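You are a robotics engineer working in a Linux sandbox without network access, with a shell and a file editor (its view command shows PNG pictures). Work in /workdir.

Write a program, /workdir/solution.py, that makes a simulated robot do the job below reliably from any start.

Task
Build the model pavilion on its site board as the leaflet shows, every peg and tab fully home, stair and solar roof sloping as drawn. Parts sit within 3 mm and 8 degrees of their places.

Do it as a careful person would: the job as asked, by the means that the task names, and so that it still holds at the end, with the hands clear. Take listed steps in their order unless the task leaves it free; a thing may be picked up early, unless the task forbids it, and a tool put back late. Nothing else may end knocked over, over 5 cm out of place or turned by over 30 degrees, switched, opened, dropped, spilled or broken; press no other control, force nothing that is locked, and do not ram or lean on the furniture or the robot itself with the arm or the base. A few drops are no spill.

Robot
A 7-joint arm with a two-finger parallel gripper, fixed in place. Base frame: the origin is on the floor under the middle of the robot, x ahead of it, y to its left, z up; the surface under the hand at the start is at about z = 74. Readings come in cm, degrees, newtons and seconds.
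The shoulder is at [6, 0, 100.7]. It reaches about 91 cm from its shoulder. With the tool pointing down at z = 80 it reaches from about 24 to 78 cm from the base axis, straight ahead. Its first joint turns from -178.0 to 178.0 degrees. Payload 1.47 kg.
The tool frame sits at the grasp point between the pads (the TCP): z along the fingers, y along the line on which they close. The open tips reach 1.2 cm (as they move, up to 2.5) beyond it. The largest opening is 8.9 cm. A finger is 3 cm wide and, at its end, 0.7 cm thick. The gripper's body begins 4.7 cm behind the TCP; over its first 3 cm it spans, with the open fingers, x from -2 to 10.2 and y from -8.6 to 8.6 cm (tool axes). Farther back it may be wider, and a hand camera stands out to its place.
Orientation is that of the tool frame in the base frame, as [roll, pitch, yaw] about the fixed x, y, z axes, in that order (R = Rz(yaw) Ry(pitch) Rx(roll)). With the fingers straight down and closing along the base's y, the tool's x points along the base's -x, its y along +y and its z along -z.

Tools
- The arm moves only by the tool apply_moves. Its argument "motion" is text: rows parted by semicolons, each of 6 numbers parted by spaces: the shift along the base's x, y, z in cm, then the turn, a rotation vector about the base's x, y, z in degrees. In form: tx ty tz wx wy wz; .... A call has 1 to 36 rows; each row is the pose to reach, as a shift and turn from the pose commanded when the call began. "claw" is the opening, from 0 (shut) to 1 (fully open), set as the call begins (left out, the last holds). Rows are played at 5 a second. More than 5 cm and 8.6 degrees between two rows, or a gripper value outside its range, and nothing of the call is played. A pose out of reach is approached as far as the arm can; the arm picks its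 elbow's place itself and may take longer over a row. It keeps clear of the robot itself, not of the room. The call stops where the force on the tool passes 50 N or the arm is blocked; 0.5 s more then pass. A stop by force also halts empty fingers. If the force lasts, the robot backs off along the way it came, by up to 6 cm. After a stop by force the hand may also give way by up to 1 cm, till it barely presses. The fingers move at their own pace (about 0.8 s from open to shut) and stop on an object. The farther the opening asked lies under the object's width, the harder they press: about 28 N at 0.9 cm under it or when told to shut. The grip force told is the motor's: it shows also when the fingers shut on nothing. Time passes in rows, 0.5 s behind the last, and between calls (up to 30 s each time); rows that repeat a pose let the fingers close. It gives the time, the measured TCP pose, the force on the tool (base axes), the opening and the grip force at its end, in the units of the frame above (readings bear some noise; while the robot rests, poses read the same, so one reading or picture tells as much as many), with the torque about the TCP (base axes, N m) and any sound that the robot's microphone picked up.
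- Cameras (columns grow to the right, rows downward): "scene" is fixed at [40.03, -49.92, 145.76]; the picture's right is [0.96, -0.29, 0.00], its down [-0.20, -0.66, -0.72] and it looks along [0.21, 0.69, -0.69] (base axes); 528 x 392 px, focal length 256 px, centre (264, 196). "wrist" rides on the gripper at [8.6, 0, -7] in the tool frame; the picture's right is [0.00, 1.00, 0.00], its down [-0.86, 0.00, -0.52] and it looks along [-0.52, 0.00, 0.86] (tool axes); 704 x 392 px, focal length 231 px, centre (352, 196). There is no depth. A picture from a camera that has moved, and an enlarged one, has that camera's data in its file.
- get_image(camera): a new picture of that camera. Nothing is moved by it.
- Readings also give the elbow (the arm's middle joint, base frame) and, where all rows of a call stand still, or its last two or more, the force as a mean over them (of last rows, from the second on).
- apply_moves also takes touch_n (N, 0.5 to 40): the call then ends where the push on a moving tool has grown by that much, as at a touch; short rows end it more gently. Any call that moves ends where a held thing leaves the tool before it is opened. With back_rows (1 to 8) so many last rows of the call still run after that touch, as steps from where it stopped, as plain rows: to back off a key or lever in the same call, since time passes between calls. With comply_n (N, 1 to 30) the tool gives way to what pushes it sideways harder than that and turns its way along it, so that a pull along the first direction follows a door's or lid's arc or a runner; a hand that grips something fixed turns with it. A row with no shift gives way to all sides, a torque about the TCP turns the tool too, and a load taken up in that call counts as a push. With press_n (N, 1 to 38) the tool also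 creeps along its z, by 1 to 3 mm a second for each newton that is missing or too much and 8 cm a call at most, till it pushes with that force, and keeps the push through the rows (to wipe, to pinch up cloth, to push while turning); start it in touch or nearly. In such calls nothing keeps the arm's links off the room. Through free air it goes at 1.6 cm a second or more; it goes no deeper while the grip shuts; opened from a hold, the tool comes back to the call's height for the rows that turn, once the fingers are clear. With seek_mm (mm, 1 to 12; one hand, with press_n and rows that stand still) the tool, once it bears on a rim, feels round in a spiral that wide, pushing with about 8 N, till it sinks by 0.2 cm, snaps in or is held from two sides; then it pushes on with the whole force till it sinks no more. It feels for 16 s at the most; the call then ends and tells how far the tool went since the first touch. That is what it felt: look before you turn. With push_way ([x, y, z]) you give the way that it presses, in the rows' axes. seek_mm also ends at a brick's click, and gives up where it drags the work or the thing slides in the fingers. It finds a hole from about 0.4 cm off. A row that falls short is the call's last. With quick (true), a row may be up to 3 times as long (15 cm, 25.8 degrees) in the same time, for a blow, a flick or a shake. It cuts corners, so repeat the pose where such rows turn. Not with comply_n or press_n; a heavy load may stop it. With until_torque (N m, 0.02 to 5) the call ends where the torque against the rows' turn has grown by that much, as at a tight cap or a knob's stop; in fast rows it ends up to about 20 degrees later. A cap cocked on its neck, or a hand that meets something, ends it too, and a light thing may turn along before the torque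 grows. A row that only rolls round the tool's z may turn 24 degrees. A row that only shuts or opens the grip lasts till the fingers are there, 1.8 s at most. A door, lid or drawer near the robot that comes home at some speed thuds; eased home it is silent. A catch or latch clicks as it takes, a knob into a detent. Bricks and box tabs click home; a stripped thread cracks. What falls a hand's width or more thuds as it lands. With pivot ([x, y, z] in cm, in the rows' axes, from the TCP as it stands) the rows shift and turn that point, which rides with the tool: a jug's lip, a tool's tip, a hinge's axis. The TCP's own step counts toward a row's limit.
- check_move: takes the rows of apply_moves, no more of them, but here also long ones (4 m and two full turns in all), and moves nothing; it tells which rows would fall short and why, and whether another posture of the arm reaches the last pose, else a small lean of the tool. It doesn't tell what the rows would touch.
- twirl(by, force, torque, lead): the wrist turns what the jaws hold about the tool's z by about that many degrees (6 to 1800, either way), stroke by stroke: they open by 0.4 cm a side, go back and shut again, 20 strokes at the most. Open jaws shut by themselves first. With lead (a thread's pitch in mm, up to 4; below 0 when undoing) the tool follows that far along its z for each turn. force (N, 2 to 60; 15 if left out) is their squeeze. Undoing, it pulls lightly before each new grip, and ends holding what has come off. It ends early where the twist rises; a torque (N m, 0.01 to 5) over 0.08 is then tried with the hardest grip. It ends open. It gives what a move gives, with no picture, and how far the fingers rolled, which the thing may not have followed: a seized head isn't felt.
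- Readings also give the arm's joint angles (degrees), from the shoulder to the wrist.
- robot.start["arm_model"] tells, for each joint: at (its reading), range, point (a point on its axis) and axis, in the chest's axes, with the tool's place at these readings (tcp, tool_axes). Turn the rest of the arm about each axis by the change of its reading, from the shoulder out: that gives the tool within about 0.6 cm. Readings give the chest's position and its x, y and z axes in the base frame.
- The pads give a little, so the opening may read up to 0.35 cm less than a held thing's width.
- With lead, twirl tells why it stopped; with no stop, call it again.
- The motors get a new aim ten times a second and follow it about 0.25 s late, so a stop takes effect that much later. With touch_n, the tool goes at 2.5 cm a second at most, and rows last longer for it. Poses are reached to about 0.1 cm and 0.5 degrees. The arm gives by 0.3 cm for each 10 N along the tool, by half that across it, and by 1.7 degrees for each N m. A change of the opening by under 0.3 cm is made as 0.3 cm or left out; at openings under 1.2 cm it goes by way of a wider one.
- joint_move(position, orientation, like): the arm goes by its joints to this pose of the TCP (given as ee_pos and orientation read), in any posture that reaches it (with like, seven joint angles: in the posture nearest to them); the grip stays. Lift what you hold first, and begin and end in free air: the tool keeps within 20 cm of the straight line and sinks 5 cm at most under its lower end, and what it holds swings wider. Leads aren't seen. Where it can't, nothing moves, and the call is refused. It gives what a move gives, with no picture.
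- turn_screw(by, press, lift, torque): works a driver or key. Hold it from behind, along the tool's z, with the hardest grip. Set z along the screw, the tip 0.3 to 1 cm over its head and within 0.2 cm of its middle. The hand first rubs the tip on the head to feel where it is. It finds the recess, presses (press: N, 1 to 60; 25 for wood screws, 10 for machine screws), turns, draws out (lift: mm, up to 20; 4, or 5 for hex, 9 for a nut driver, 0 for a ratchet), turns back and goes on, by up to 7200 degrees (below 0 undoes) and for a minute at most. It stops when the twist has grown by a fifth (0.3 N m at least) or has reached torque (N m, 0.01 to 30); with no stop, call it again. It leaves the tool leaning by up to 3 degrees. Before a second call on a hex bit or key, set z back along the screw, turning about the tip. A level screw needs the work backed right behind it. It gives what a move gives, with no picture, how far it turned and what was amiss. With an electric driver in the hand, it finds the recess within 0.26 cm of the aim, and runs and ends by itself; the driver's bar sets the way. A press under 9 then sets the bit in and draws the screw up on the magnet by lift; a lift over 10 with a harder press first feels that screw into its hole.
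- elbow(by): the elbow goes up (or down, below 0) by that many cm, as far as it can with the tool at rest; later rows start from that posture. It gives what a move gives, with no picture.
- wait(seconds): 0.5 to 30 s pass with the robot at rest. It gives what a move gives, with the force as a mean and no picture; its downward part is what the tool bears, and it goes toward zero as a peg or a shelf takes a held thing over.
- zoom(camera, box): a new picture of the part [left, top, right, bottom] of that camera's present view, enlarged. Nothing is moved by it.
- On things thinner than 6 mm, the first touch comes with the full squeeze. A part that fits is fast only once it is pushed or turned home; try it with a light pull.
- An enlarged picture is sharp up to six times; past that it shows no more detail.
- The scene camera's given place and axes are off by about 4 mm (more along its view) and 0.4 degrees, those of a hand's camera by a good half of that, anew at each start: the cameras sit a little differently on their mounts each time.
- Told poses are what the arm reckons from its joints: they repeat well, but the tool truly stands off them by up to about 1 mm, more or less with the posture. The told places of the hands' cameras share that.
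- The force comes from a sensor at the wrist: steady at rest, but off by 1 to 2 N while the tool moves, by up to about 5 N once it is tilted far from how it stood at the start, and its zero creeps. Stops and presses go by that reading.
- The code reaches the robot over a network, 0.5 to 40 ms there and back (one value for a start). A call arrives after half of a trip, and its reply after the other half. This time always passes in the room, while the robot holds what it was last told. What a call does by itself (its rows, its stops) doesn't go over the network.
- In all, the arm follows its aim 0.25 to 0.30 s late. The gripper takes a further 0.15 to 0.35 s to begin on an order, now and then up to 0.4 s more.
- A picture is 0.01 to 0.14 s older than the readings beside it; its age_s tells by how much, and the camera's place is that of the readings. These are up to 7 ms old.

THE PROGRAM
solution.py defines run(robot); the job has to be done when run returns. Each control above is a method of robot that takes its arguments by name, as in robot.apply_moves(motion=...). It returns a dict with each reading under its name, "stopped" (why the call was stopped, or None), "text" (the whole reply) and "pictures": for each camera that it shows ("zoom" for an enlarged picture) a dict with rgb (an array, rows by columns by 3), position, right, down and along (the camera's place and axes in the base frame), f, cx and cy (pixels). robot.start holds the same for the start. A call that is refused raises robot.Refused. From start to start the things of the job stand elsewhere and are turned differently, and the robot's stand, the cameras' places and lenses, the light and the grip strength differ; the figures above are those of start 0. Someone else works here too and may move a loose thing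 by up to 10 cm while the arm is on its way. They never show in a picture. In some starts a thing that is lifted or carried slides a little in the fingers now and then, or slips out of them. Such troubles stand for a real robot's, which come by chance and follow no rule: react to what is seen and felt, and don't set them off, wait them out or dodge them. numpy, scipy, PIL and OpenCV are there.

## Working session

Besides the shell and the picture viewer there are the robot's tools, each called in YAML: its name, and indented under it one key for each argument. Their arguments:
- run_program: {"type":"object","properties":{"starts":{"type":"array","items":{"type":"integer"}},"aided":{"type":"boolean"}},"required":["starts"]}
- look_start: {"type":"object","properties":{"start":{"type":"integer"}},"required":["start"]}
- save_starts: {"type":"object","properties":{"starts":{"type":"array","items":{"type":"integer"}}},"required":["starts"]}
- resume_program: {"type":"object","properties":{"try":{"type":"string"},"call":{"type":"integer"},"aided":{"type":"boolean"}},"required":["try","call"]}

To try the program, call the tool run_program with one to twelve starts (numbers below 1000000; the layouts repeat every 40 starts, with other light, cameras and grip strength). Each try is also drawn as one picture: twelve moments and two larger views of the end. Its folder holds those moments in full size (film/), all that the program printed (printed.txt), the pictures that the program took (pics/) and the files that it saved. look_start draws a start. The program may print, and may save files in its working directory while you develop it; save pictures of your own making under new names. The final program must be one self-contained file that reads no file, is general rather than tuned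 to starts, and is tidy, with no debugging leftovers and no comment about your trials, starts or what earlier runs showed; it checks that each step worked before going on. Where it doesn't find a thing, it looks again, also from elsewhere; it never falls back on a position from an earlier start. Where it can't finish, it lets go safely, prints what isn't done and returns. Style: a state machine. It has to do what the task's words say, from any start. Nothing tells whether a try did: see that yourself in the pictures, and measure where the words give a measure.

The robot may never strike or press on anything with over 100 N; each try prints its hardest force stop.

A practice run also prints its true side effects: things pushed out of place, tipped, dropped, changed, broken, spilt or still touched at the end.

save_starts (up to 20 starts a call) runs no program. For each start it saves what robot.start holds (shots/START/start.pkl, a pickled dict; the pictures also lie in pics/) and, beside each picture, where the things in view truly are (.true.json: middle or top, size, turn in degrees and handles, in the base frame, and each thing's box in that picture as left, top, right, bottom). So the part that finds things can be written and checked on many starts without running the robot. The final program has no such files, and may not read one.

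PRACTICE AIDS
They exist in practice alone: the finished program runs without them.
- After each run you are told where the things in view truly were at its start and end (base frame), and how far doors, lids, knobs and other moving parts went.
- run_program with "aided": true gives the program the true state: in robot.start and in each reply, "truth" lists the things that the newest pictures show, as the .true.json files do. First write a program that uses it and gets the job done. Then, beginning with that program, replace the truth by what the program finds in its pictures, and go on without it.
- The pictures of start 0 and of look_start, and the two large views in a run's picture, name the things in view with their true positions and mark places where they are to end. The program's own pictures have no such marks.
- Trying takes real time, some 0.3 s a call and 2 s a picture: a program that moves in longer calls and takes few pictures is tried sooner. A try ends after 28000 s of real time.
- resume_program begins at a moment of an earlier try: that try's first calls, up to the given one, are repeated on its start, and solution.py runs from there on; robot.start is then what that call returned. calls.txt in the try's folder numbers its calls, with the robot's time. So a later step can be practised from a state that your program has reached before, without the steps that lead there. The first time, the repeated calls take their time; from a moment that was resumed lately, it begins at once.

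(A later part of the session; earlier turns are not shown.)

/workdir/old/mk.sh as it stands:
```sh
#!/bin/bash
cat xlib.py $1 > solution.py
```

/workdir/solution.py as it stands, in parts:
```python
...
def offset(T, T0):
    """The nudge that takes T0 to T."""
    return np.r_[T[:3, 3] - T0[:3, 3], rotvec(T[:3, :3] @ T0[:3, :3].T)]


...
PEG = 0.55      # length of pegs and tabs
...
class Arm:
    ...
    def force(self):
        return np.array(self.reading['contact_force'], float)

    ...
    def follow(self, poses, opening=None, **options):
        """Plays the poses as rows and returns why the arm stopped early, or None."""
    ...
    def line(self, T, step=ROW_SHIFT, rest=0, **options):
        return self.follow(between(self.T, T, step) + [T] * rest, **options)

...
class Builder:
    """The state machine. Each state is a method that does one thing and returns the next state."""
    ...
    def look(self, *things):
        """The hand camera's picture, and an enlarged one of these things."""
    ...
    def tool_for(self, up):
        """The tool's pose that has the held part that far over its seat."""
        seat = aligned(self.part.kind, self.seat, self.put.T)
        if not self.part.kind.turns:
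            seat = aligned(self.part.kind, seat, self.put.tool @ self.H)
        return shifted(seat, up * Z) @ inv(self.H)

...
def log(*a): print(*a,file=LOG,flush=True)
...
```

```bash
cd /workdir && cat src/e_find.py src/f_plan.py
```

```text
# ---------------------------------------------------------------- finding things
LIKELY, SURE = 0.9, 1.35     # merits of a find: its share of fitting colour plus its share of fitting edges


def loaded(rack, places):
    """A rack and the parts at these places in it, as one kind."""
    solids = [(s.colour, s.points) for s in rack.shape.solids]
    solids += [(s.colour, apply(T, s.points)) for kind, T in places for s in kind.shape.solids]
    return Kind(rack.name, Shape(solids, rack.shape.marks, 0.4), rack.colour)


def dropped(points, eye, z):
    """Where the lines from the eye through the points meet that height."""
    return eye + (points - eye) * (z - eye[2]) / np.minimum(points[:, 2:] - eye[2], -0.5)


def loose_spread(kind, shift=0.3):
    """How far a pose that came from colours alone may be off."""
    lean = 0.5 if kind.shape.radius > 7 else 4.0
    return np.array([shift, shift, 0.15, lean, lean, min(8.0, 30 / kind.shape.radius)])


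class Table:
    """The table's top: its height and its outline as far as it was seen."""

    def __init__(self, z, pictures, corner):
        self.z = z
        wood = np.max([p.flatten(p.map('table') * p.unhidden, np.r_[corner, z], 1.0, (240, 240)) for p in pictures], 0)
        wood = cv2.morphologyEx((wood > 0.6).astype(np.uint8), cv2.MORPH_OPEN, np.ones((3, 3)))
        wood = cv2.morphologyEx(cv2.morphologyEx(wood, cv2.MORPH_CLOSE, np.ones((5, 5))), cv2.MORPH_OPEN, np.ones((6, 6)))
        patches = sorted(cv2.findContours(wood, cv2.RETR_EXTERNAL, cv2.CHAIN_APPROX_SIMPLE)[0], key=cv2.contourArea)
        large = [p for p in patches if cv2.contourArea(p) > 0.3 * cv2.contourArea(patches[-1])]
        self.outline = (cv2.convexHull(np.vstack(large))[:, 0] + 0.5 + corner).astype(np.float32)

    def inside(self, point):
        """How far the point lies inside the outline."""
        return cv2.pointPolygonTest(self.outline, (float(point[0]), float(point[1])), True)

    def covers(self, picture):
        """The pixels that show the top or things before it."""
        rim = np.vstack([along_edge(a, b, 3) for a, b in zip(self.outline, np.roll(self.outline, 1, 0))] + [self.outline])
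        rim = np.insert(rim, 2, self.z, axis=1)
        ahead = apply(inv(picture.T), rim)[:, 2] > 1
        canvas = np.zeros(picture.size[::-1], np.uint8)
        cv2.fillConvexPoly(canvas, cv2.convexHull(picture.project(rim[ahead]).astype(np.int32)), 1)
        return canvas > 0


class Finder:
    """Looks in some pictures for things that the known ones don't account for."""

    def __init__(self, pictures, table, known):
        self.pictures, self.table, self.known = pictures, table, list(known)
        self.seen = {p: p.unhidden & table.covers(p) for p in pictures}
        self.open = {p: ~np.logical_or.reduce([~self.seen[p]] + [p.explained(t) for t in known]) for p in pictures}

    def ground(self, point):
        """The height of the table, or of a flat thing on it, at that point."""
        z = self.table.z
        for thing in self.known:
            low, high = thing.kind.shape.blocks[0]
            local = apply(inv(thing.T), point)
            if (high - low)[:2].min() > 8 > (high - low)[2] and (local[:2] > low[:2]).all() and (local[:2] < high[:2]).all():
                z = max(z, apply(thing.T, (local[0], local[1], high[2]))[2])
        return z

    def spots(self, kind):
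        """Places where patches of the kind's colour lie, the likeliest first."""
        extent = np.sort(np.ptp(kind.shape.points, axis=0))
        z = self.table.z + min(extent[1] / 2, np.ptp(kind.shape.points[:, 2]) / 2)
        found = []
        for picture in self.pictures:
            patch = ((picture.map(kind.colour) > 0.5) & self.open[picture]).astype(np.uint8)
            width = max(2, int(0.25 * picture.f / (picture.eye[2] - z)))
            patch = cv2.morphologyEx(patch, cv2.MORPH_CLOSE, np.ones((width, width)))
            patch = cv2.morphologyEx(patch, cv2.MORPH_OPEN, np.ones((width + 1, width + 1)))
            _, _, stats, centres = cv2.connectedComponentsWithStats(patch)
            for area, centre in zip(stats[1:, cv2.CC_STAT_AREA], centres[1:]):
                spot = picture.cast(centre, z)
                share = area / picture.scale(spot) ** 2 / (extent[1] * extent[2] * 0.7)
                if 0.08 < share < 8 and self.table.inside(spot) > -2:
                    found.append((min(share, 1 / share), spot))
        spots, near = [], 0.5 * kind.shape.radius + 1
        votes = [sum(v for v, other in found if np.linalg.norm(spot - other) < near) + vote for vote, spot in found]
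        for i in np.argsort(votes)[::-1]:
            if all(np.linalg.norm(found[i][1] - other) > near for other in spots):
                spots.append(found[i][1])
        return spots

    def match(self, things, spot, slide):
        """Slides each thing by up to that far to where its colours fit best: (gain, share that fits, thing)."""
        kind = things[0].kind
        palette, cell = kind.shape.palette, kind.shape.radius / 18
        inner, slide = 30, int(slide / cell)
        outer = 2 * (inner + slide)
        corner = spot - np.array([1, 1, 0]) * outer / 2 * cell
        views = []
        showing = [p for p in self.pictures if p.shows(spot, -kind.shape.radius * p.scale(spot) / 2)]
        for picture in sorted(showing, key=lambda p: np.linalg.norm(p.eye - spot))[:4]:
            maps = {c: picture.flatten(picture.map(c), corner, cell, (outer, outer)) for c in palette + [kind.colour]}
            seen, unclaimed = (picture.flatten(m[picture].astype(np.uint8), corner, cell, (outer, outer)).astype(np.float32)
                               for m in (self.seen, self.open))
            mine = np.max(list(maps.values()), 0)
            layers = [np.clip((4 * maps[c] + 2 * mine) / 3 - 1, -1 if c == kind.colour else -0.25, 1) * (c in COLOURS)
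                      for c in palette] + [-maps[kind.colour]]
            views.append((picture.eye, [layer * unclaimed for layer in layers] + [seen]))
        found = []
        for thing in things if views else ():
            gain, area, whole = 0, 0, 1
            for eye, layers in views:
                canvas = paint(thing, eye, lambda p: (dropped(p, eye, spot[2]) - spot)[:, :2] / cell + inner, (2 * inner,) * 2)
                masks = [canvas == n + 1 for n in range(len(palette))] + [grown(canvas, 4) & (canvas == 0), canvas > 0]
                sums = [cv2.matchTemplate(layer, mask.astype(np.float32), cv2.TM_CCORR) for layer, mask in zip(layers, masks)]
                gain, area, whole = gain + sum(sums[:-1]), area + sums[-1], max(whole, masks[-1].sum())
            row, column = np.unravel_index(np.argmax(gain), gain.shape)
            slid = Thing(kind, shifted(thing.T, np.array([column - slide, row - slide, 0]) * cell))
            found.append((float(gain[row, column]), float(gain[row, column] / max(area[row, column], 0.5 * whole)), slid))
        return sorted(found, key=lambda f: -f[0])

    def merit(self, thing):
        """How well a fitted thing suits the pictures."""
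        return thing.support + sum(share for _, share, _ in self.match([thing], thing.middle, 0))

    def guesses(self, kind, spot):
        """The kind resting at the spot in every way."""
        step = 15 if kind.shape.radius < 7 else 7.5
        for R, _ in kind.rests[:1] if kind.shape.radius > 12 else kind.rests:
            period = 360 if abs(R[2, 2]) < 0.999 else 360 / kind.turns if kind.turns else 1
            for yaw in np.arange(0, period, step):
                yield Thing(kind, kind.resting(turn(Z, yaw) @ R, *spot[:2], self.ground(spot)))

    def possible(self, thing):
        """Whether the thing is on the table and takes no known thing's room."""
        shape = thing.kind.shape
        inner = apply(thing.T, shape.middle + 0.7 * (shape.cloud - shape.middle))
        taken = np.zeros(len(inner), bool)
        for other in self.known:
            for solid in other.kind.shape.solids:
                taken |= solid.depth(apply(inv(other.T), inner)) > 0.1
        return self.table.inside(thing.middle) > 0 and taken.mean() < 0.12

    def at(self, kind, spot):
        """The best thing of that kind near the spot and its merit."""
        guesses = self.match(list(self.guesses(kind, spot)), spot, 0.7 * kind.shape.radius + 1.2)
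        tried, fitted = [], []
        for gain, share, guess in guesses:
            if len(tried) == 6 or share < 0.1 or gain < 0.7 * guesses[0][0]:
                break
            if self.possible(guess) and all(apart(kind, guess.T, T)[1] > 25 for T in tried):
                tried.append(guess.T)
                fitted.append(fit(guess, self.pictures, self.known, loose_spread(kind)))
        if not fitted:
            return None, 0.0
        most = max(t.edges for t in fitted) + 1
        rated = [(self.merit(t), t) for t in fitted]
        merit, thing = max(rated, key=lambda r: r[0] + (r[1].support - 0.4) * r[1].edges / most + 0.08 * (tilt_of(r[1].T) < 20))
        return thing, merit

    def find(self, kind, near=None, within=np.inf):
        """The best thing of that kind and its merit."""
        spots = [s for s in self.spots(kind) if near is None or np.linalg.norm((s - near)[:2]) < within]
        best = None, 0.0
        for spot in spots[:6]:
            best = max(best, self.at(kind, spot), key=lambda found: found[1])
            if best[1] > SURE:
                break
        return best


def find_leaflet(pictures, table, shoulder):
    """The leaflet: a pale sheet that stands on the table and faces the robot."""
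    sheet = np.array([(x, 11.8 * up, 27.2 * up) for x in np.linspace(-20, 20, 11) for up in (0.03, 0.1, 0.3, 0.55, 0.8)])
    beside = np.array([(x, -1.5, 0) for x in np.linspace(-20, 20, 11)]
                      + [(x, 11.8 * up, 27.2 * up) for x in (-22.5, 22.5) for up in np.linspace(0, 0.5, 6)])
    layers = {p: ((p.map('paper') - 2 * p.map('table') + 0.3) * p.unhidden, (p.map('table') - p.map('paper')) * p.unhidden)
              for p in pictures}

    def scores(places):
        c, s = np.cos(np.radians(places[:, 2:])), np.sin(np.radians(places[:, 2:]))
        total = 0
        for i, probes in enumerate((sheet, beside)):
            x, y, z = probes.T
            points = np.dstack([places[:, :1] + c * x - s * y, places[:, 1:2] + s * x + c * y, table.z + z + 0 * c])
            for picture in pictures:
                uv = picture.project(points).astype(np.float32)
                total = total + cv2.remap(layers[picture][i], uv[..., 0], uv[..., 1], cv2.INTER_NEAREST).mean(1)
        return total

    low, high = table.outline.min(0), table.outline.max(0)
    places = np.array([(x, y, np.degrees(np.arctan2(y - shoulder[1], x - shoulder[0])) - 90 + aside)
                       for x in np.arange(low[0], high[0], 2.5) for y in np.arange(low[1], high[1], 2.5)
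                       if table.inside((x, y)) > 0 for aside in range(-70, 71, 10)])
    rng = np.random.default_rng(0)
    for scatter in (1.0, 0.6, 0.3, 0.1):
        rated = np.concatenate([scores(chunk) for chunk in np.array_split(places, len(places) // 4000 + 1)])
        best = places[np.argsort(-rated)[:20]]
        places = np.repeat(best, 60, 0) + rng.normal(size=(1200, 3)) * [1.5, 1.5, 5] * scatter
    return rated.max(), Thing(LEAFLET, level(*best[0, :2], table.z, best[0, 2]))

# ---------------------------------------------------------------- keeping clear
CORNERS = np.array(list(itertools.product((0, 1), repeat=3)))


class Room:
    """The things to keep clear of."""

    def __init__(self, ground, things):
        self.ground = ground
        self.points = np.vstack([apply(t.T, t.kind.shape.cloud) for t in things])
        solids = [(t.T, s) for t in things for s in t.kind.shape.solids if len(s.planes) < 30 and s.hull.volume > 8]
        self.planes = np.reshape([np.resize(s.planes, (30, 4)) @ inv(T) for T, s in solids], (-1, 30, 4))
        self.bounds = np.reshape([(apply(T, s.points).min(0), apply(T, s.points).max(0)) for T, s in solids], (-1, 2, 3))

    def nearness(self, points, limit):
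        """The least distance of the points from the table and from the large solids, up to the limit."""
        near = (self.bounds[:, 0] < points.max(0) + limit).all(1) & (self.bounds[:, 1] > points.min(0) - limit).all(1)
        planes = self.planes[near]
        distances = (planes[..., :3] @ points.T + planes[..., 3:]).max(1)
        return min(distances.min(initial=limit), points[:, 2].min() - self.ground)

    def gap(self, T, blocks, limit=2.0):
        """The least distance of boxes in the frame T from all things, up to the limit."""
        gap = self.nearness(apply(T, blocks[:, CORNERS, np.arange(3)].reshape(-1, 3)), limit)
        if gap < 0:
            return gap
        local = apply(inv(T), self.points)
        local = local[((local > blocks[:, 0].min(0) - limit) & (local < blocks[:, 1].max(0) + limit)).all(1)]
        outside = np.maximum(np.maximum(blocks[:, None, 0] - local, local - blocks[:, None, 1]), 0)
        return min(gap, np.sqrt((outside ** 2).sum(2).min(initial=limit ** 2)))

    def arm_gap(self, chain, q):
        """The same for the wrist and the forearm, taken as a string of balls."""
        T, joints, _ = chain.forward(q)
        balls = np.vstack([apply(T, [(0, 0, -20), (0, 0, -27)]), np.linspace(joints[5], joints[3], 6)])
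        return self.nearness(balls, 12.0) - 7.0


def route(room, chain, start, goal, hand, load=None, lowest=6.5, margin=1.3):
    """Poses from start to goal: up, round the robot over all that is in the way, and down. None if there is no way.

    load: the pose in the tool's frame and the boxes of what the hand carries.
    """
    q0, q1 = chain.solve(start, limited=False), chain.solve(goal)
    if q0 is None or q1 is None:
        return None
    a, b = (np.array([np.linalg.norm((T[:3, 3] - chain.shoulder)[:2]), chain.bearing(T[:3, 3]), T[2, 3]]) for T in (start, goal))
    length = np.hypot(b[0] - a[0], np.radians(b[1] - a[1]) * max(a[0], b[0]))
    shares = np.linspace(0, 1, int(max(length / 2, np.abs(q1 - q0)[4:].max() / 6, 1)) + 2)
    postures = [q0 + s * (q1 - q0) for s in shares]
    turns = [start[:3, :3]] + [chain.forward(q)[0][:3, :3] for q in postures[1:-1]] + [goal[:3, :3]]
    bodies = [(np.eye(4), hand)] + ([] if load is None else [load])

    def clear(T, far):
        low = min(apply(T @ H, blocks[:, CORNERS, np.arange(3)].reshape(-1, 3))[:, 2].min() for H, blocks in bodies)
        return (low > room.ground + lowest or not far) and all(room.gap(T @ H, blocks) > margin for H, blocks in bodies)

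    for pull in (0, 6, 14, 24):
        path = []
        for s, R in zip(shares, turns):
            r, bearing, z = a + s * (b - a)
            r = max(r - pull * min(1, 3 * s, 3 * (1 - s)), min(r, 30))
            T = pose(np.r_[chain.shoulder[:2] + r * turn(Z, bearing)[:2, 0], z], R)
            while T[2, 3] < room.ground + 45 and not clear(T, min(s, 1 - s) * length > 4):
                T = shifted(T, Z)
            path.append(T)
        heights = maximum_filter1d([T[2, 3] for T in path], 3)
        heights = np.minimum(np.maximum.accumulate(heights), np.maximum.accumulate(heights[::-1])[::-1])
        path = [shifted(T, Z * (z - T[2, 3])) for T, z in zip(path, heights)]
        solved = [chain.solve(T, q, limited=False) for T, q in zip(path[::2], postures[::2])]
        if heights.max() < max(a[2], b[2], room.ground + 28) + 1 and all(
                q is not None and room.arm_gap(chain, q) > 0.5 for q in solved):
            return path
    return None


# ---------------------------------------------------------------- grasps
HOVER = 6.5     # how far over a grasp the hand stops to look
STEEPEST = 68   # the tool's largest lean


@dataclass(eq=False)
class Grasp:
    G: np.ndarray       # the tool's pose in the part's frame
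    width: float
    cost: float


@dataclass(eq=False)
class Hold:
    """A grasp on a part at some pose: which of the part's like poses it is for, and how wide the fingers may open."""
    grasp: Grasp
    T: np.ndarray
    play: float
    cost: float

    @property
    def tool(self):
        return self.T @ self.grasp.G


@lru_cache(None)
def grasps_of(kind):
    """Ways to take the kind between the pads, rated by the patch that they touch."""
    found = []
    for axis, corners, bias in kind.grips:
        low, high = corners.min(0), corners.max(0)
        width, centre = (high - low)[axis], (low + high) / 2
        grid = [[centre[i]] if i == axis else np.linspace(low[i], high[i], int((high - low)[i] / 0.1) + 1) for i in range(3)]
        face = np.array(list(itertools.product(*grid)))
        for side, angle in itertools.product((1, -1), range(0, 360, 15)):
            y = side * np.eye(3)[axis]
            z = turn(y, angle) @ (X if axis == 2 else -Z)
            R = np.c_[np.cross(y, z), y, z]
            local = (face - centre) @ R
            for aside, depth in itertools.product((0, -0.5, 0.5, -1, 1, -1.5, 1.5, -2.5, 2.5), (0.35, 0.5, 0.75, 1.0, 1.4, 1.9, 2.5)):
                under = local[np.abs(local[:, 0] - aside) < 1.45]
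                if len(under) < 4:
                    continue
                tip = under[:, 2].min() + depth
                patch = under[under[:, 2] < tip + 0.01]
                if len(patch) < 4 or depth > np.ptp(patch[:, 2]) + 0.6:
                    continue
                lever = np.linalg.norm((centre + R @ patch.mean(0))[:2])
                size = np.sqrt(patch.var(0).sum())
                cost = (bias + 0.3 / min(size, 1.0) + 0.4 / min(np.ptp(patch[:, 2]) + 0.1, 1.9) + 0.3 * lever
                        + 0.35 * abs(aside - patch[:, 0].mean()))
                found.append(Grasp(pose(centre + R @ (aside, 0, tip - tip_of(width)), R), width, cost))
    return found


class Planner:
    """Chooses grasps that suit both where a part is and where it is to go."""

    def __init__(self, chain, room):
        self.chain, self.room = chain, room
        self.postures = {}

    def posture_cost(self, tool):
        """How awkward the pose is for the arm, at the work and over it."""
        key = (tool[:3].round(1) * [1, 1, 1, 0.1]).round(1).tobytes()
        if key not in self.postures:
            outward = unit((tool[:3, 3] - self.chain.shoulder) * [1, 1, 0])
            q, cost = None, 0.0
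            for by in (-1.5 * outward, 1.5 * outward + 11 * Z):
                q = self.chain.solve(shifted(tool, by), q)
                if q is None or self.room.arm_gap(self.chain, q) < 1:
                    cost = np.inf
                    break
                cost += (0.25 * (q[6] / 120) ** 2 + max(abs(q[6]) - 150, 0) / 8 + max(45 - q[3], q[3] - 165, 0) / 20
                         + max(20 - abs(q[5]), 0) / 15 + max(abs(q[4]) - 60, 0) / 40)
            self.postures[key] = cost
        return self.postures[key]

    def hold(self, kind, T, grasp, budget=np.inf):
        """The best way to have the hand in that grasp on the part at T, or None."""
        best = None
        for like in self.like_poses(kind, T):
            tool = like @ grasp.G
            lean = angle_between(tool[:3, 2], -Z)
            cost = (lean / 30) ** 2 + (tool[2, 1] / 0.3) ** 2
            if lean > STEEPEST or cost >= budget or self.room.gap(tool, hand_blocks(grasp.width)[:2], 0.2) < 0.1:
                continue
            cost += self.posture_cost(tool)
            for play in (1.3, 0.9, 0.6) if cost < budget else ():
                blocks = hand_blocks(grasp.width - 0.1, min(grasp.width + play, WIDEST))
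                tips, gap = self.room.gap(tool, blocks[:2]), self.room.gap(tool, blocks[2:], 1.2)
                for up in (0.7, 2, 3.5, 5, 7) if min(tips, gap) > 0.1 else ():
                    gap = min(gap, self.room.gap(shifted(tool, up * Z), blocks, 1.2))
                total = cost + 1.3 - play + 1.5 * max(0.4 - tips, 0) + 2.5 * max(0.7 - gap, 0)
                if tips > 0.1 and gap > 0.15 and total < budget:
                    best, budget = Hold(grasp, like, play, total), total
                if gap > 0.7:
                    break
        return best

    @staticmethod
    def like_poses(kind, T):
        """The poses that are the same as T; a round part that lies is rolled so that its y is level."""
        if not kind.turns and abs(T[2, 2]) < 0.99:
            y = unit(np.cross(Z, T[:3, 2]))
            T = pose(T[:3, 3], np.c_[np.cross(y, T[:3, 2]), y, T[:3, 2]])
        return [T @ S for S in kind.symmetries]

    def transfer(self, kind, source, target, budget=np.inf, barred=()):
        """The best pair of holds with one grasp on the part at both poses, or None."""
        grasps = [g for g in grasps_of(kind) if g not in barred]
        ways = np.array([g.G[:3, 2] for g in grasps])
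        least = np.array([g.cost for g in grasps])
        for T in (source, target):
            down = np.max([-(ways @ like[2, :3]) for like in self.like_poses(kind, T)], 0)
            lean = np.degrees(np.arccos(np.clip(down, -1, 1)))
            least += np.where(lean > STEEPEST, np.inf, (lean / 30) ** 2)
        best, itself = None, Room(-np.inf, [Thing(kind, np.eye(4))])
        for i in np.argsort(least):
            if least[i] >= budget:
                break
            if itself.gap(grasps[i].G, hand_blocks(grasps[i].width + 0.4, grasps[i].width + 1.3), 0.2) < 0.09:
                continue
            take = self.hold(kind, source, grasps[i], budget - grasps[i].cost)
            put = take and self.hold(kind, target, grasps[i], budget - grasps[i].cost - take.cost)
            if put:
                best, budget = (take, put), grasps[i].cost + take.cost + put.cost - 0.05
        return best
```

```bash
cd /workdir && cat src/g_scene.py src/h_build.py; cat mk.sh; cat exp/dbg.py; cat dev.py
```

```text
# ---------------------------------------------------------------- what is known of the table
TABLE_Z = 74.0
STILL = np.array([0.15, 0.15, 0.1, 1.5, 1.5, 2.0])      # spread for a thing that was measured before
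IN_HAND = np.array([0.25, 0.06, 0.25, 1.0, 4.0, 1.0])   # spread for a part in the fingers, in the tool's frame
FLAT = np.array([0.25, 0.25, 0.15, 0.4, 0.4, 1.0])      # spread for the board, the racks and the slabs
SEARCH_ORDER = (FLOOR, ROOF, END_WALL, SCREEN, WALL, DOME, STAIRS, ROUND_TREE, POINTED_TREE, SOLAR, CORE, LANTERN, COLUMN)


def calibrated(board, pictures):
    """The camera's pose on its mount that makes these pictures agree on the board, and the board's pose."""
    fits = [(p, fit(board, [p], [], FLAT * 2)) for p in pictures]
    seen = [(p.told, inv(p.T) @ fitted.T) for p, fitted in fits if fitted.support > 0.45 and fitted.edges > 300]

    def errors(x):
        mount, T = nudged(np.eye(4), x[:6]), nudged(board.T, x[6:])
        rows = [x[:6] / np.repeat([0.25, 0.005], 3), T[2, :2] / 0.001]
        for told, local in seen:
            rows.append(offset(told @ mount @ local, T) / np.repeat([0.002 * np.linalg.norm(local[:3, 3]), 0.003], 3))
        return np.concatenate(rows)

    x = least_squares(errors, np.zeros(12), loss='soft_l1').x
    return nudged(np.eye(4), x[:6]), nudged(board.T, x[6:])


class Scene:
    """The table and the things on it."""

    def __init__(self):
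        self.table = self.board = self.leaflet = None
        self.racks, self.loose, self.built = [], [], []

    def things(self, *but):
        everything = [self.board, self.leaflet] + self.racks + self.loose + self.built
        return [t for t in everything if t is not None and t not in but]

    def room(self, *but):
        return Room(self.table.z, self.things(*but))

    def finder(self, pictures, *but):
        return Finder(pictures, self.table, self.things(*but))

    def lacking(self, *others):
        """The kinds of which some part isn't known, once for each such part."""
        kinds = [kind for kind, _, _ in LEAFLET_STEPS]
        for thing in self.loose + self.built + list(others):
            kinds.remove(thing.kind)
        return sorted(kinds, key=SEARCH_ORDER.index)

    def move_board(self, T):
        for thing in self.built:
            thing.T = T @ inv(self.board.T) @ thing.T
        self.board.T = T

    def find_racks(self, pictures):
        for kind, places in RACKED.items():
            if all(rack.kind is not kind for rack in self.racks):
                places = [(part, level(x, y, 0)) for part, x, y in places]
                rack, merit = self.finder(pictures).find(loaded(kind, places))
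                if merit > LIKELY:
                    self.racks.append(Thing(kind, rack.T))
                    self.loose += [Thing(part, rack.T @ T) for part, T in places if part in self.lacking()]

    def find_parts(self, pictures, *held):
        """Looks for the parts that aren't known."""
        failed = set()
        for kind in self.lacking(*held):
            thing, merit = (None, 0) if kind in failed else self.finder(pictures).find(kind)
            if merit > LIKELY:
                self.loose.append(thing)
            else:
                failed.add(kind)

    def in_view(self, thing, picture):
        """Whether the picture shows most of the thing."""
        outline = thing.kind.shape.outline(apply(inv(thing.T), picture.eye))[0]
        return len(Trace(thing, picture, self.things(thing), 0).points) > 0.55 * len(outline)

    def review(self, picture, *but):
        """Forgets the loose parts that the picture shows to be gone from their places; tells whether any were."""
        gone = []
        for thing in self.loose:
            if thing not in but and picture.scale(thing.middle) > 7 and self.in_view(thing, picture):
                finder = self.finder([picture], thing)
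                if finder.merit(Thing(thing.kind, thing.T)) < 0.2:
                    if finder.merit(fit(thing, [picture], self.things(), STILL)) < 0.5:
                        gone.append(thing)
        self.loose = [thing for thing in self.loose if thing not in gone]
        return bool(gone)

# ---------------------------------------------------------------- the builder
ENTRY = 0.8     # how far the peg's end stands over its hole while the two are measured


class Builder:
    """The state machine. Each state is a method that does one thing and returns the next state."""

    def __init__(self, robot):
        self.robot, self.arm, self.scene = robot, Arm(robot), Scene()
        self.chain = self.arm.chain
        self.camera = inv(self.arm.T) @ camera_of(robot.start['pictures']['wrist'])
        self.mount = np.eye(4)
        self.views = []
        self.step = 0
        self.part = self.take = self.put = self.H = None
        self.tries = Counter()

    def run(self):
        state = self.survey
        while state is not None:
            state = state()

    # ------------------------------------------------------------ looking
    def picture(self, raw):
        tool = camera_of(raw) @ inv(self.camera)
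        return Picture(raw, tool, self.arm.opening, self.mount)

    def look(self, *things):
        """The hand camera's picture, and an enlarged one of these things."""
        pictures = [self.picture(self.robot.get_image(camera='wrist')['pictures']['wrist'])]
        if things:
            whole, size = pictures[0], np.array(pictures[0].size)
            uv = np.clip(whole.project(np.vstack([apply(t.T, t.kind.shape.points) for t in things])), 0, size)
            share = np.clip(((np.ptp(uv, axis=0) + 2.0 * whole.scale(things[0].middle)) / size).max(), 0.25, 0.6)
            corner = np.clip((uv.min(0) + uv.max(0) - share * size) / 2, 0, size * (1 - share))
            frame = np.r_[corner, corner + share * size].astype(int).tolist()
            pictures.append(self.picture(self.robot.zoom(camera='wrist', box=frame)['pictures']['zoom']))
        return pictures

    def scan(self):
        """The hand camera's whole view at twice the detail."""
        whole = self.robot.get_image(camera='wrist')['pictures']['wrist']
        h, w = whole['rgb'].shape[:2]
        quarters = [self.robot.zoom(camera='wrist', box=[x, y, x + w // 2, y + h // 2])['pictures']['zoom']
                    for y in (0, h // 2) for x in (0, w // 2)]
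        return self.picture(mosaic(whole, quarters))

    def viewpoint(self, point, distance, twist=0.0, lean=28.0):
        """The tool's pose that puts the point in the middle of the picture."""
        R = turn(Z, self.chain.bearing(point) + 180 + twist) @ turn(Y, lean) @ DOWN
        return pose(point - R @ apply(self.camera, distance * Z), R)

    def overlook(self, bearing, radius):
        """Adds a view of the table from high over that place."""
        z = self.scene.table.z if self.scene.table else TABLE_Z
        T = self.viewpoint(np.r_[self.chain.shoulder[:2] + radius * turn(Z, bearing)[:2, 0], z], 47)
        q = self.chain.solve(T)
        if q is not None and self.arm.swing(T, q):
            self.arm.line(T, rest=1)
            self.views.append(self.scan())

    # ------------------------------------------------------------ moving
    def travel(self, goal, opening=None):
        """Takes the hand, and what it holds, to the goal by a clear way; tells whether it got there."""
        arm = self.arm
        held = self.H is not None
        hand = hand_blocks(*sorted(round(w, 1) for w in (arm.opening, arm.opening if opening is None else opening)))
        load = (self.H, self.part.kind.shape.blocks) if held else None
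        path = route(self.scene.room(self.part if held else None), self.chain, arm.T, goal, hand, load)
        if path is None:
            return False
        step = 3.0 if held else 4.0
        rows = between(arm.T, path[0], 2.0) + [path[0]] * bool(path[0][2, 3] > arm.T[2, 3] + 0.5)
        for T, following in zip(path[1:], path[2:] + [None]):
            if following is None or len(between(rows[-1], following, step)) > 1:
                rows += between(rows[-1], T, step)
        if arm.follow(rows, opening):
            return False
        if abs(arm.q[2]) > 20:
            arm.reading = self.robot.elbow(by=20)
        return not arm.line(goal, 0.5 if held else 2.0, rest=1, **(dict(touch_n=5) if held else {}))

    # ------------------------------------------------------------ states: getting to know the table
    def survey(self):
        arm, scene = self.arm, self.scene
        arm.line(shifted(arm.T, Z * max(TABLE_Z + 38 - arm.T[2, 3], 0.1)), opening=0)
        first = self.chain.bearing(arm.T[:3, 3])
        for aside in (0, -np.sign(first) * 40, np.sign(first) * 40, -np.sign(first) * 80):
            self.overlook(first + aside, 52)
            scene.table = Table(TABLE_Z, self.views, self.chain.shoulder[:2] - 120)
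            board, merit = scene.finder(self.views).find(BOARD)
            if merit > 1.2:
                break
        else:
            return self.give_up('the site board was not found')
        bearing = self.chain.bearing(board.middle)
        self.views.clear()
        for aside, radius in ((0, 52), (38, 52), (50, 34), (0, 32), (-50, 34), (-38, 52)):
            self.overlook(bearing + aside, radius)
        scene.board = fit(board, self.views, [], np.array([0.5, 0.5, 1.0, 0.2, 0.2, 2.0]))
        scene.table = Table(scene.board.T[2, 3] - BOARD_TOP, self.views, self.chain.shoulder[:2] - 120)
        merit, leaflet = find_leaflet(self.views, scene.table, self.chain.shoulder)
        scene.leaflet = leaflet if merit > 1.5 else None
        return self.calibrate

    def calibrate(self):
        scene, pictures = self.scene, list(self.views)
        for twist, lean in ((-110, 5), (-50, -8), (0, 25), (50, -8), (110, 5)):
            T = self.viewpoint(scene.board.middle, 25, twist, lean)
            if scene.room().gap(T, hand_blocks(0), 3) > 2.5 and self.travel(T):
                pictures.append(self.scan())
        self.mount, scene.board.T = calibrated(scene.board, pictures)
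        scene.table.z = scene.board.T[2, 3] - BOARD_TOP
        self.views = [p.remounted(self.mount) for p in pictures]
        return self.take_stock

    def take_stock(self):
        self.scene.find_racks(self.views)
        self.scene.find_parts(self.views)
        self.views.clear()
        return self.choose

    # ------------------------------------------------------------ states: one part
    @property
    def host(self):
        """The thing that this step's part sits on, and its own place in the board's frame."""
        host = LEAFLET_STEPS[self.step][1]
        for thing, (kind, _, place) in zip(self.scene.built, LEAFLET_STEPS):
            if kind is host:
                return thing, place
        return self.scene.board, np.eye(4)

    @property
    def seat(self):
        host, place = self.host
        return host.T @ inv(place) @ LEAFLET_STEPS[self.step][2]

    def choose(self):
        if self.step == len(LEAFLET_STEPS):
            return self.finish
        kind = LEAFLET_STEPS[self.step][0]
        self.tries['choose', self.step] += 1
        if self.tries['choose', self.step] > 6:
            return self.give_up('too many tries')
        for part in [t for t in self.scene.loose if t.kind is kind]:
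            holds = Planner(self.chain, self.scene.room(part)).transfer(kind, part.T, self.seat)
            if holds:
                self.part, (self.take, self.put) = part, holds
                return self.approach
        return self.give_up(f'no way to take the {kind.name}')

    def approach(self):
        part, take = self.part, self.take
        if not self.travel(shifted(take.tool, HOVER * Z), take.grasp.width + take.play):
            return self.give_up('no way to the part')
        pictures = self.look(part)
        finder = self.scene.finder(pictures, part)
        fitted = fit(Thing(part.kind, take.T), pictures, finder.known, STILL)
        merit = finder.merit(fitted)
        if merit < LIKELY:
            return self.give_up('part not there')
        part.T = take.T = fitted.T
        return self.pick

    def pick(self):
        arm, tool = self.arm, self.take.tool
        arm.line(shifted(tool, (HOVER - 1.5) * Z), 1.0)
        if arm.line(tool, 0.5, touch_n=4):
            return self.give_up('touched')
        arm.line(tool)
        arm.grip(0)
        self.H = inv(arm.T) @ self.part.T
        self.H[1, 3] -= (inv(arm.T) @ tool)[1, 3]
        if arm.line(shifted(arm.T, 2.0 * Z), 0.4, rest=1):
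            return self.give_up('lift')
        self.measure_held(self.look(Thing(self.part.kind, arm.T @ self.H)))
        return self.carry

    def measure_held(self, pictures):
        tool = pictures[0].tool
        frame = tool @ pose((0, 0, tip_of(self.arm.opening) - 0.8))
        held = fit(Thing(self.part.kind, tool @ self.H), pictures, self.scene.things(self.part), IN_HAND, frame)
        self.H = inv(tool) @ held.T
        return held

    def tool_for(self, up):
        """The tool's pose that has the held part that far over its seat."""
        seat = aligned(self.part.kind, self.seat, self.put.T)
        if not self.part.kind.turns:
            seat = aligned(self.part.kind, seat, self.put.tool @ self.H)
        return shifted(seat, up * Z) @ inv(self.H)

    def carry(self):
        if not self.travel(self.tool_for(PEG + ENTRY)):
            return self.give_up('no way to the seat')
        return self.align

    def align(self):
        scene, arm = self.scene, self.arm
        for _ in range(3):
            self.part.T = arm.T @ self.H
            pictures = self.look(self.part, Thing(self.part.kind, self.seat))
            self.part.T = self.measure_held(pictures).T
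            host = self.host[0]
            fitted = fit(host, pictures, scene.things(), FLAT)
            if host is scene.board:
                scene.move_board(fitted.T)
            else:
                host.T = fitted.T
            d = offset(self.tool_for(PEG + ENTRY), pictures[0].tool)
            if np.linalg.norm(d[:2]) < 0.25 and np.linalg.norm(d[3:]) < 0.025:
                break
            arm.line(self.tool_for(PEG + ENTRY), 0.5, rest=1)
        return self.insert

    def insert(self):
        arm = self.arm
        arm.line(self.tool_for(PEG + 0.3), 0.3, rest=1)
        arm.line(self.tool_for(PEG + 0.3))
        arm.line(self.tool_for(-0.5), 0.1, touch_n=5)
        short = arm.T[2, 3] - self.tool_for(0)[2, 3]
        if short > 0.25:
            return self.give_up('stuck')
        return self.release

    def release(self):
        arm = self.arm
        self.part.T, self.H = arm.T @ self.H, None
        arm.grip(self.put.grasp.width + self.put.play)
        arm.line(shifted(arm.T, 5 * Z), 1.0, rest=1)
        return self.check

    def check(self):
        scene, part = self.scene, self.part
        pictures = self.look(part)
        part.T = fit(Thing(part.kind, self.seat), pictures, scene.things(part), STILL).T
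        scene.loose.remove(part)
        scene.built.append(part)
        self.step += 1
        return self.choose

    def finish(self):
        self.arm.line(shifted(self.arm.T, 10 * Z))
        return None

    def give_up(self, why):
        print('not done:', why)
        return None


def run(robot):
    Builder(robot).run()
#!/bin/bash
# usage: mk.sh [stop step] [run dir] [snapshot call]     (no arguments: the final program)
if [ -z "$1" ]; then cat src/*.py > solution.py; exit; fi
cat src/*.py exp/dbg.py > solution.py
echo "STOP=$1" >> solution.py
if [ -z "$2" ]; then echo "RESUME=None" >> solution.py; else python3 - "$2" "$3" "$4" >> solution.py <<'PY'
import pickle,sys,base64
S=pickle.load(open(f'runs/{sys.argv[1]}/dbg.pkl','rb'))['snaps']
n,name,step,blob=[s for s in S.values() if s[0]==int(sys.argv[2]) and (not sys.argv[3] or s[1]==sys.argv[3])][0]
print('RESUME=',(n,name,base64.b64encode(blob).decode()))
PY
fi


# ======== development wrapper (not part of the final program)
import pickle,time,traceback,sys,base64
np.set_printoptions(suppress=True,precision=2,linewidth=200)
KN={k:n for n,k in list(globals().items()) if isinstance(k,Kind) and n.isupper()}
LOG=open('log.txt','w'); T0=time.time()
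def log(*a): print(*a,file=LOG,flush=True)
class Spy:
    def __init__(s,r): s._r=r; s.start=r.start; s.Refused=r.Refused; s.n=0; s.t=0
    def __getattr__(s,name):
        def call(**k):
            s.n+=1; r=getattr(s._r,name)(**k)
            if 'ee_pos' in r:
                s.t=r['t']
                m=k.get('motion',''); kk={a:b for a,b in k.items() if a not in('motion','like','position','orientation')}
                log(f"   #{s.n} {name} n={m.count(';')+1} last=[{' '.join('%.2f'%float(v) for v in m.split(';')[-1].split())}] {kk} -> p={r['ee_pos']} o={r['orientation']} F={r['contact_force']} w={r['width']} g={r['grip_force']} q3={r['joint angles'][2]} q7={r['joint angles'][6]}", ('STOP '+str(r['stopped'])) if r['stopped'] else '', *[l for l in r['text'].split('\n') if 'sound' in l.lower() or 'heard' in l.lower() or 'short' in l.lower()])
            return r
        return call
SPY=None; SHEET=[]
def crop(p,t,things,size=260):
    c=p.project(t.middle); h=(t.kind.shape.radius*1.15+0.5)*p.scale(t.middle); k=size/2/h
    M=np.array([[k,0,size/2-k*c[0]+0.5*k-0.5],[0,k,size/2-k*c[1]+0.5*k-0.5]])
    im=cv2.warpAffine(np.clip(p.rgb,0,255).astype(np.uint8)[...,::-1].copy(),M,(size,size),flags=cv2.INTER_LINEAR)
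    for u,v in (Trace(t,p,things,0.1).uv-c)*k+size/2:
        if 0<=u<size and 0<=v<size: im[int(v),int(u)]=(255,0,255)
    return im
_fit=fit
def fit(thing,pictures,others,spread,frame=None):
    r=_fit(thing,pictures,others,spread,frame)
    who=sys._getframe(1).f_code.co_name
    if who not in('at','<listcomp>','calibrated','review'):
        d=offset(r.T,thing.T)
        if frame is not None: d=np.r_[frame[:3,:3].T@(apply(r.T@inv(thing.T),frame[:3,3])-frame[:3,3]),frame[:3,:3].T@d[3:]]
        log(f"  fit[{who}] #{SPY.n} {thing.kind.name}: d={d[:3]} r={np.degrees(d[3:])} sup={r.support:.2f} n={r.edges:.0f} at {r.T[:3,3]} tilt {tilt_of(r.T):.1f}")
        im=crop(pictures[0 if thing.kind.shape.radius>7 else -1],r,[o for o in others if o is not thing])
        cv2.putText(im,f'{SPY.n} {who} {r.support:.2f}',(2,12),0,0.42,(0,255,255),1); SHEET.append(im)
        FITS.append((SPY.n,who,KN.get(thing.kind),thing.T,r.T,spread,frame,[(KN[o.kind],o.T) for o in others if o is not thing],[(p.T,p.tool,p.opening,p.f,p.centre) for p in pictures]))
    return r
FITS=[]
_find=Finder.find
def find(s,kind,*a,**k):
    t0=time.time(); t,m=_find(s,kind,*a,**k)
    log(f"  find {kind.name}: {m:.2f}",*(() if t is None else (t.middle,f'yaw {yaw_of(t.T):.0f} tilt {tilt_of(t.T):.0f} sup {t.support:.2f}')),f'{time.time()-t0:.1f}s'); return t,m
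Finder.find=find
class Pk(pickle.Pickler):
    def persistent_id(s,o):
        if isinstance(o,Kind): return KN[o]
        if isinstance(o,type) and o.__name__ in('Thing','Scene','Table','Hold','Grasp','Chain'): return o.__name__
class Un(pickle.Unpickler):
    def persistent_load(s,n): return globals()[n]
import io
def dump(b):
    f=io.BytesIO(); Pk(f).dump({k:v for k,v in vars(b).items() if k not in('robot','arm','views')}); return f.getvalue()
def run(robot):
    global SPY
    SPY=Spy(robot); snaps={}
    if RESUME:
        n,name,blob=RESUME; b=Builder.__new__(Builder); vars(b).update(Un(io.BytesIO(base64.b64decode(blob))).load()); SPY.n=n
        b.robot=SPY; b.views=[]; b.arm=Arm.__new__(Arm); b.arm.robot=SPY; b.arm.chain=b.chain; b.arm.reading=robot.start if 'ee_pos' in robot.start else SPY.wait(seconds=0.5); state=getattr(b,name)
    else:
        b=Builder(SPY); state=b.survey
    try:
        while state is not None:
            if state.__name__=='choose' and b.step>=STOP: break
            log(f"[{state.__name__}] step {b.step} call {SPY.n} t={SPY.t:.0f} real={time.time()-T0:.0f}")
            snaps[len(snaps)]=(SPY.n,state.__name__,b.step,dump(b))
            was=state.__name__; state=state()
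            if was=='calibrate': log('  mount',b.mount[:3,3],np.degrees(rotvec(b.mount[:3,:3])),'board',b.scene.board.T[:3,3],yaw_of(b.scene.board.T))
            if was=='choose' and b.take is not None and state is not None:
                log('  grasp',b.part.kind.name,'G',b.take.grasp.G[:3,3],'z',b.take.grasp.G[:3,2],'w',b.take.grasp.width,'costs %.2f %.2f %.2f'%(b.take.grasp.cost,b.take.cost,b.put.cost),'play',b.take.play,b.put.play)
    except Exception:
        log(traceback.format_exc()); print(traceback.format_exc()[-600:])
    print('steps',b.step,'real %.0f s'%(time.time()-T0),dict((k,v) for k,v in b.tries.items() if v>1))
    pickle.dump(dict(snaps=snaps,fits=FITS),open('dbg.pkl','wb'))
    for i in range(0,len(SHEET),35):
        S=SHEET[i:i+35]; S+=[S[0]*0]*(-len(S)%7)
        cv2.imwrite(f'sheet{i//35}.png',np.vstack([np.hstack(S[j:j+7]) for j in range(0,len(S),7)]))
import glob,pickle,json,sys,time
for _f in sorted(glob.glob('/workdir/src/*.py')): exec(compile(open(_f).read(),_f,'exec'))
np.set_printoptions(suppress=True,precision=3,linewidth=200)
NAMES={'grey lift core':CORE,'white column':COLUMN,'orange wall':WALL,'yellow end wall':END_WALL,'teal window screen':SCREEN,'round tree':ROUND_TREE,'pointed tree':POINTED_TREE,'red stair':STAIRS,'solar roof':SOLAR,'gold lantern':LANTERN,'white upper floor':FLOOR,'grey roof':ROOF,'blue dome':DOME,'model site board':BOARD}
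def truth(s):
    out={}
    for c in ('scene','wrist'):
        for x in json.load(open(f'/workdir/shots/{s}/pics/000_{c}.true.json'))['things']: out[(x['name'],tuple(x['centre']))]=x
    return [x for x in out.values() if x['name'] in NAMES]
def tpose(x):
    k=NAMES[x['name']]; T=level(*x['centre'],x['yaw']); return k,T@pose(-k.shape.middle)
def survey_pics(path,mount=np.eye(4)):
    D=pickle.load(open(path,'rb')); out=[]
    for d in D['log']:
        st=d['state']; T=pose(st['ee_pos'],Rotation.from_euler('xyz',st['orientation'],degrees=True).as_matrix())
        out.append(Picture(mosaic(d['full'],d['tiles']),T,st['width'],mount))
    return out
def draw(p,things,scale=1,col=(255,0,255),others=None):
    im=np.clip(p.rgb,0,255).astype(np.uint8)[...,::-1].copy()
    if scale!=1: im=cv2.resize(im,None,fx=scale,fy=scale,interpolation=cv2.INTER_AREA if scale<1 else cv2.INTER_CUBIC)
    for t in things:
        tr=Trace(t,p,[o for o in (things if others is None else others) if o is not t],0.1)
        for u,v in tr.uv*scale: im[min(int(v),im.shape[0]-1),min(int(u),im.shape[1]-1)]=col
    return im
def tile(ims,cols):
    h=max(i.shape[0] for i in ims); w=max(i.shape[1] for i in ims); rows=(len(ims)+cols-1)//cols
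    M=np.zeros((rows*h,cols*w,3),np.uint8)
    for k,i in enumerate(ims): M[k//cols*h:k//cols*h+i.shape[0],k%cols*w:k%cols*w+i.shape[1]]=i
    return M
def world(s):
    o,K=pickle.load(open(f'tmp/w{s}.pkl','rb')); tb=Table.__new__(Table); tb.z=74.0; tb.outline=o
    return tb,[Thing(globals()[n],T) for n,T in K]
def crop(p,t,things=None,size=240,half=None):
    c=p.project(t.middle); h=(half or t.kind.shape.radius*1.5+0.8)*p.scale(t.middle); k=size/2/h
    M=np.array([[k,0,size/2-k*c[0]+0.5*k-0.5],[0,k,size/2-k*c[1]+0.5*k-0.5]])
    im=cv2.warpAffine(np.clip(p.rgb,0,255).astype(np.uint8)[...,::-1].copy(),M,(size,size),flags=cv2.INTER_CUBIC)
    tr=Trace(t,p,[o for o in things or [] if o is not t],0.1)
    for u,v in (tr.uv-c)*k+size/2:
        if 0<=u<size and 0<=v<size: im[int(v),int(u)]=(255,0,255)
    return im
import io,os
class Un(pickle.Unpickler):
    def persistent_load(s,n): return globals()[n]
def rdir(r): return glob.glob(f'/workdir/runs/{r}*')[0] if not os.path.isdir(f'/workdir/runs/{r}') else f'/workdir/runs/{r}'
def snap(r,call,name=None):
    S=pickle.load(open(rdir(r)+'/dbg.pkl','rb'))['snaps']
    n,nm,step,blob=[s for s in S.values() if s[0]==call and name in(None,s[1])][0]
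    b=Builder.__new__(Builder); vars(b).update(Un(io.BytesIO(blob)).load()); return b
def raw(r,call):
    C=[int(l.split()[0]) for l in open(rdir(r)+'/calls.txt') if l.split()[3] in('get_image','zoom')]
    F=sorted([f for f in glob.glob(rdir(r)+'/pics/*.png') if '/000_' not in f],key=lambda f:int(os.path.basename(f).split('_')[0]))
    f=F[C.index(call)-len(C)]; j=json.load(open(f[:-4]+'.json'))
    return dict({k:np.array(v) if isinstance(v,list) else v for k,v in j.items()},rgb=cv2.imread(f)[...,::-1].copy())
def pic(r,call,b,opening=0,scan=False):
    w=raw(r,call)
    if scan: w=mosaic(w,[raw(r,call+i) for i in range(1,5)])
    return Picture(w,camera_of(w)@inv(b.camera),opening,b.mount)
def scans(r,b,upto):
    C=[l.split() for l in open(rdir(r)+'/calls.txt')]
    return [pic(r,int(c[0]),b,0,True) for c in C if c[3]=='get_image' and int(c[0])<=upto]
```

```bash
cd /workdir && tail -5 runs/010_start1/log.txt; ls runs/010_start1; cat runs/010_start1/printed.txt | tail; tail -8 runs/010_start1/calls.txt | cut -c1-400
```

```text
  fit[align] #102 site board: d=[-0.02 -0.03  0.01] r=[-0.07 -0.01 -0.06] sup=0.99 n=746 at [36.13  3.89 75.78] tilt 0.1
[insert] step 0 call 102 t=101 real=108
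   #103 apply_moves n=3 last=[-0.07 0.02 -0.51 0.18 0.04 0.15] {} -> p=[36.17, 3.98, 81.05] o=[180.0, -0.3, -3.1] F=[0.3, 0.2, -0.3] w=2.6 g=27.7 q3=-2.1 q7=11.5 
   #104 apply_moves n=1 last=[-0.02 -0.07 -0.02 -0.53 -0.12 0.14] {} -> p=[36.11, 3.87, 81.05] o=[179.3, -0.5, -2.6] F=[0.3, 0.1, -0.3] w=2.6 g=27.7 q3=-1.6 q7=12.1 
   #105 apply_moves n=14 last=[0.04 0.04 -1.37 0.18 0.04 -0.35] {'touch_n': 5} -> p=[36.1, 3.89, 80.7] o=[179.3, -0.4, -2.8] F=[0.2, 0.4, 0.0] w=2.6 g=27.7 q3=-1.6 q7=12.2 STOP stopped in row 6: the force on the tool changed by as much as was asked; the commanded pose now lies on the row's line, as far along as the tool got
calls.txt
dbg.pkl
film
film.png
log.txt
pics
printed.txt
sheet0.png
solution.py
not done: stuck
steps 0 real 111 s {}
97 95.5 s zoom
98 99.6 s apply_moves
99 100.8 s apply_moves
100 100.8 s get_image
101 100.8 s zoom
102 102.2 s apply_moves
103 102.9 s apply_moves
104 104.8 s apply_moves
```

```bash
cd /workdir && head -5 runs/010_start1/calls.txt; cat shots/1/pics/000_scene.true.json | head -c 2500; ls exp old tmp
```

```text
1 1.5 s apply_moves
2 5.0 s joint_move
3 5.9 s apply_moves
4 6.0 s get_image
5 6.0 s zoom
{"time_s": 0.0, "things": [{"name": "model site board", "centre": [38.5, 2.3, 74.9], "size": [26.8, 19.2, 1.8], "yaw": -3.0, "tilt": 0, "foot_top_z": [74.0, 75.8], "box": [292, 175, 391, 259]}, {"name": "grey lift core", "centre": [57.6, -8.0, 76.5], "size": [2.6, 2.6, 4.9], "yaw": -46.0, "tilt": 0, "foot_top_z": [74.0, 78.9], "box": [321, 155, 331, 169]}, {"name": "white column", "centre": [27.5, 36.0, 77.2], "size": [1.2, 1.2, 5.5], "yaw": -90.0, "tilt": 0, "foot_top_z": [74.4, 79.9], "box": [266, 286, 271, 297]}, {"name": "white column", "centre": [27.5, 31.0, 77.2], "size": [1.2, 1.2, 5.5], "yaw": -90.0, "tilt":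 0, "foot_top_z": [74.4, 79.9], "box": [282, 276, 288, 287]}, {"name": "white column", "centre": [27.5, 26.0, 77.2], "size": [1.2, 1.2, 5.5], "yaw": -90.0, "tilt": 0, "foot_top_z": [74.4, 79.9], "box": [297, 266, 303, 278]}, {"name": "white column", "centre": [27.5, 21.0, 77.2], "size": [1.2, 1.2, 5.5], "yaw": -90.0, "tilt": 0, "foot_top_z": [74.4, 79.9], "box": [312, 257, 318, 269]}, {"name": "orange wall", "centre": [33.0, 35.0, 76.9], "size": [4.8, 0.6, 4.9], "yaw": -90.0, "tilt": 0, "foot_top_z": [74.4, 79.4], "box": [252, 263, 269, 280]}, {"name": "yellow end wall", "centre": [33.3, -21.5, 77.2], "size": [0.6, 5.6, 5.5], "yaw": -91.0, "tilt": 0, "foot_top_z": [74.4, 79.9], "box": [395, 179, 414, 198]}, {"name": "teal window screen", "centre": [27.5, -25.0, 76.9], "size": [9.0, 0.6, 4.9], "yaw": -91.0, "tilt": 0, "foot_top_z": [74.4, 79.3], "box": [413, 185, 438, 206]}, {"name": "round tree", "centre": [32.8, 51.6, 76.8], "size": [3.0, 2.9, 5.6], "yaw": -72.0, "tilt": 0, "foot_top_z": [74.0, 79.5], "box": [197, 298, 209, 312]}, {"name": "orange wall", "centre": [33.0, 27.8, 76.9], "size": [4.8, 0.6, 4.9], "yaw": -90.0, "tilt": 0, "foot_top_z": [74.4, 79.4], "box": [275, 251, 291, 268]}, {"name": "yellow end wall", "centre": [33.2, -26.0, 77.2], "size": [0.6, 5.6, 5.5], "yaw": -91.0, "tilt": 0, "foot_top_z": [74.4, 79.9], "box": [405, 174, 423, 193]}, {"name": "teal window screen", "centre": [23.5, -24.9, 76.9], "size": [9.0, 0.6, 4.9], "yaw": -91.0, "tilt": 0, "foot_top_z": [74.4, 79.3], "box": [423, 193, 449, 214]}, {"name": "round tree", "centre": [33.3, 44.9, 76.8], "size": [3.0, 2.9, 5.6], "yaw": -82.0, "tilt": 0, "foot_top_z": [74.0, 79.5], "box": [220, 283, 233, 296]}, {"name": "pointed tree", "centre": [48.7, 20.4, 77.5], "size": [2.4, 2.4, 7.0], "yaw": -106.0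, "tilt": 0, "foot_top_z": [74.0, 80.9], "box": [271, 202, 279, 216]}, {"namexp:
dbg.py
sv.py

old:
ba.py
ba0.py
ba1.py
c1.py
e1.py
e2.py
e3.py
e4.py
g1.py
g2.py
lf.py
meas.py
mk.sh
sv.py
xlib.py

tmp:
a.png
b.png
ba.pkl
c.png
c2.py
d.png
f0.png
f1.png
f2.png
f3.png
f4.png
f5.png
f6.png
f7.png
f8.png
f9.png
m.png
o1.txt
o2.txt
s0.png
s1.png
s10.png
s11.png
s12.png
s13.png
s14.png
s15.png
s16.png
s17.png
s18.png
s19.png
s2.png
s3.png
s4.png
s5.png
s6.png
s7.png
s8.png
s9.png
t1.py
t2.py
t3.py
t4.py
t5.py
w0.pkl
w0.png
w1.pkl
w1.png
w10.png
w11.png
w12.png
w13.png
w14.png
w15.png
w16.png
w17.png
w18.png
w19.png
w2.pkl
w2.png
w3.png
w4.pkl
w4.png
w5.pkl
w5.png
w6.png
w7.png
w8.pkl
w8.png
w9.png
```

View /workdir/runs/010_start1/sheet0.png

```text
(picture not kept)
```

```bash
cd /workdir && cat > exp/x1.py <<'EOF'

def insert(self):
    arm=self.arm
    arm.line(self.tool_for(PEG + 0.3), 0.3, rest=1)
    for up in (0.7,0.6,0.55,0.5,0.45,0.4,0.3,0.2,0.1,0.0,-0.1,-0.2,-0.3,-0.5,-0.7):
        T=self.tool_for(up)
        arm.follow([T,T,T,T])
        d=offset(arm.T,self.tool_for(0))
        log('   up',up,'d',d[:3],np.degrees(d[3:]),'F',arm.force,'M',arm.reading['moment'])
        if up in (0.3,): log(arm.reading['text'])
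        if abs(arm.force[2])>25: break
    self.look(self.part)
    return self.release
Builder.insert=insert
EOF
./mk.sh 1 010_start1 102 insert && cat exp/x1.py >> solution.py
```

```text
(no output)
```

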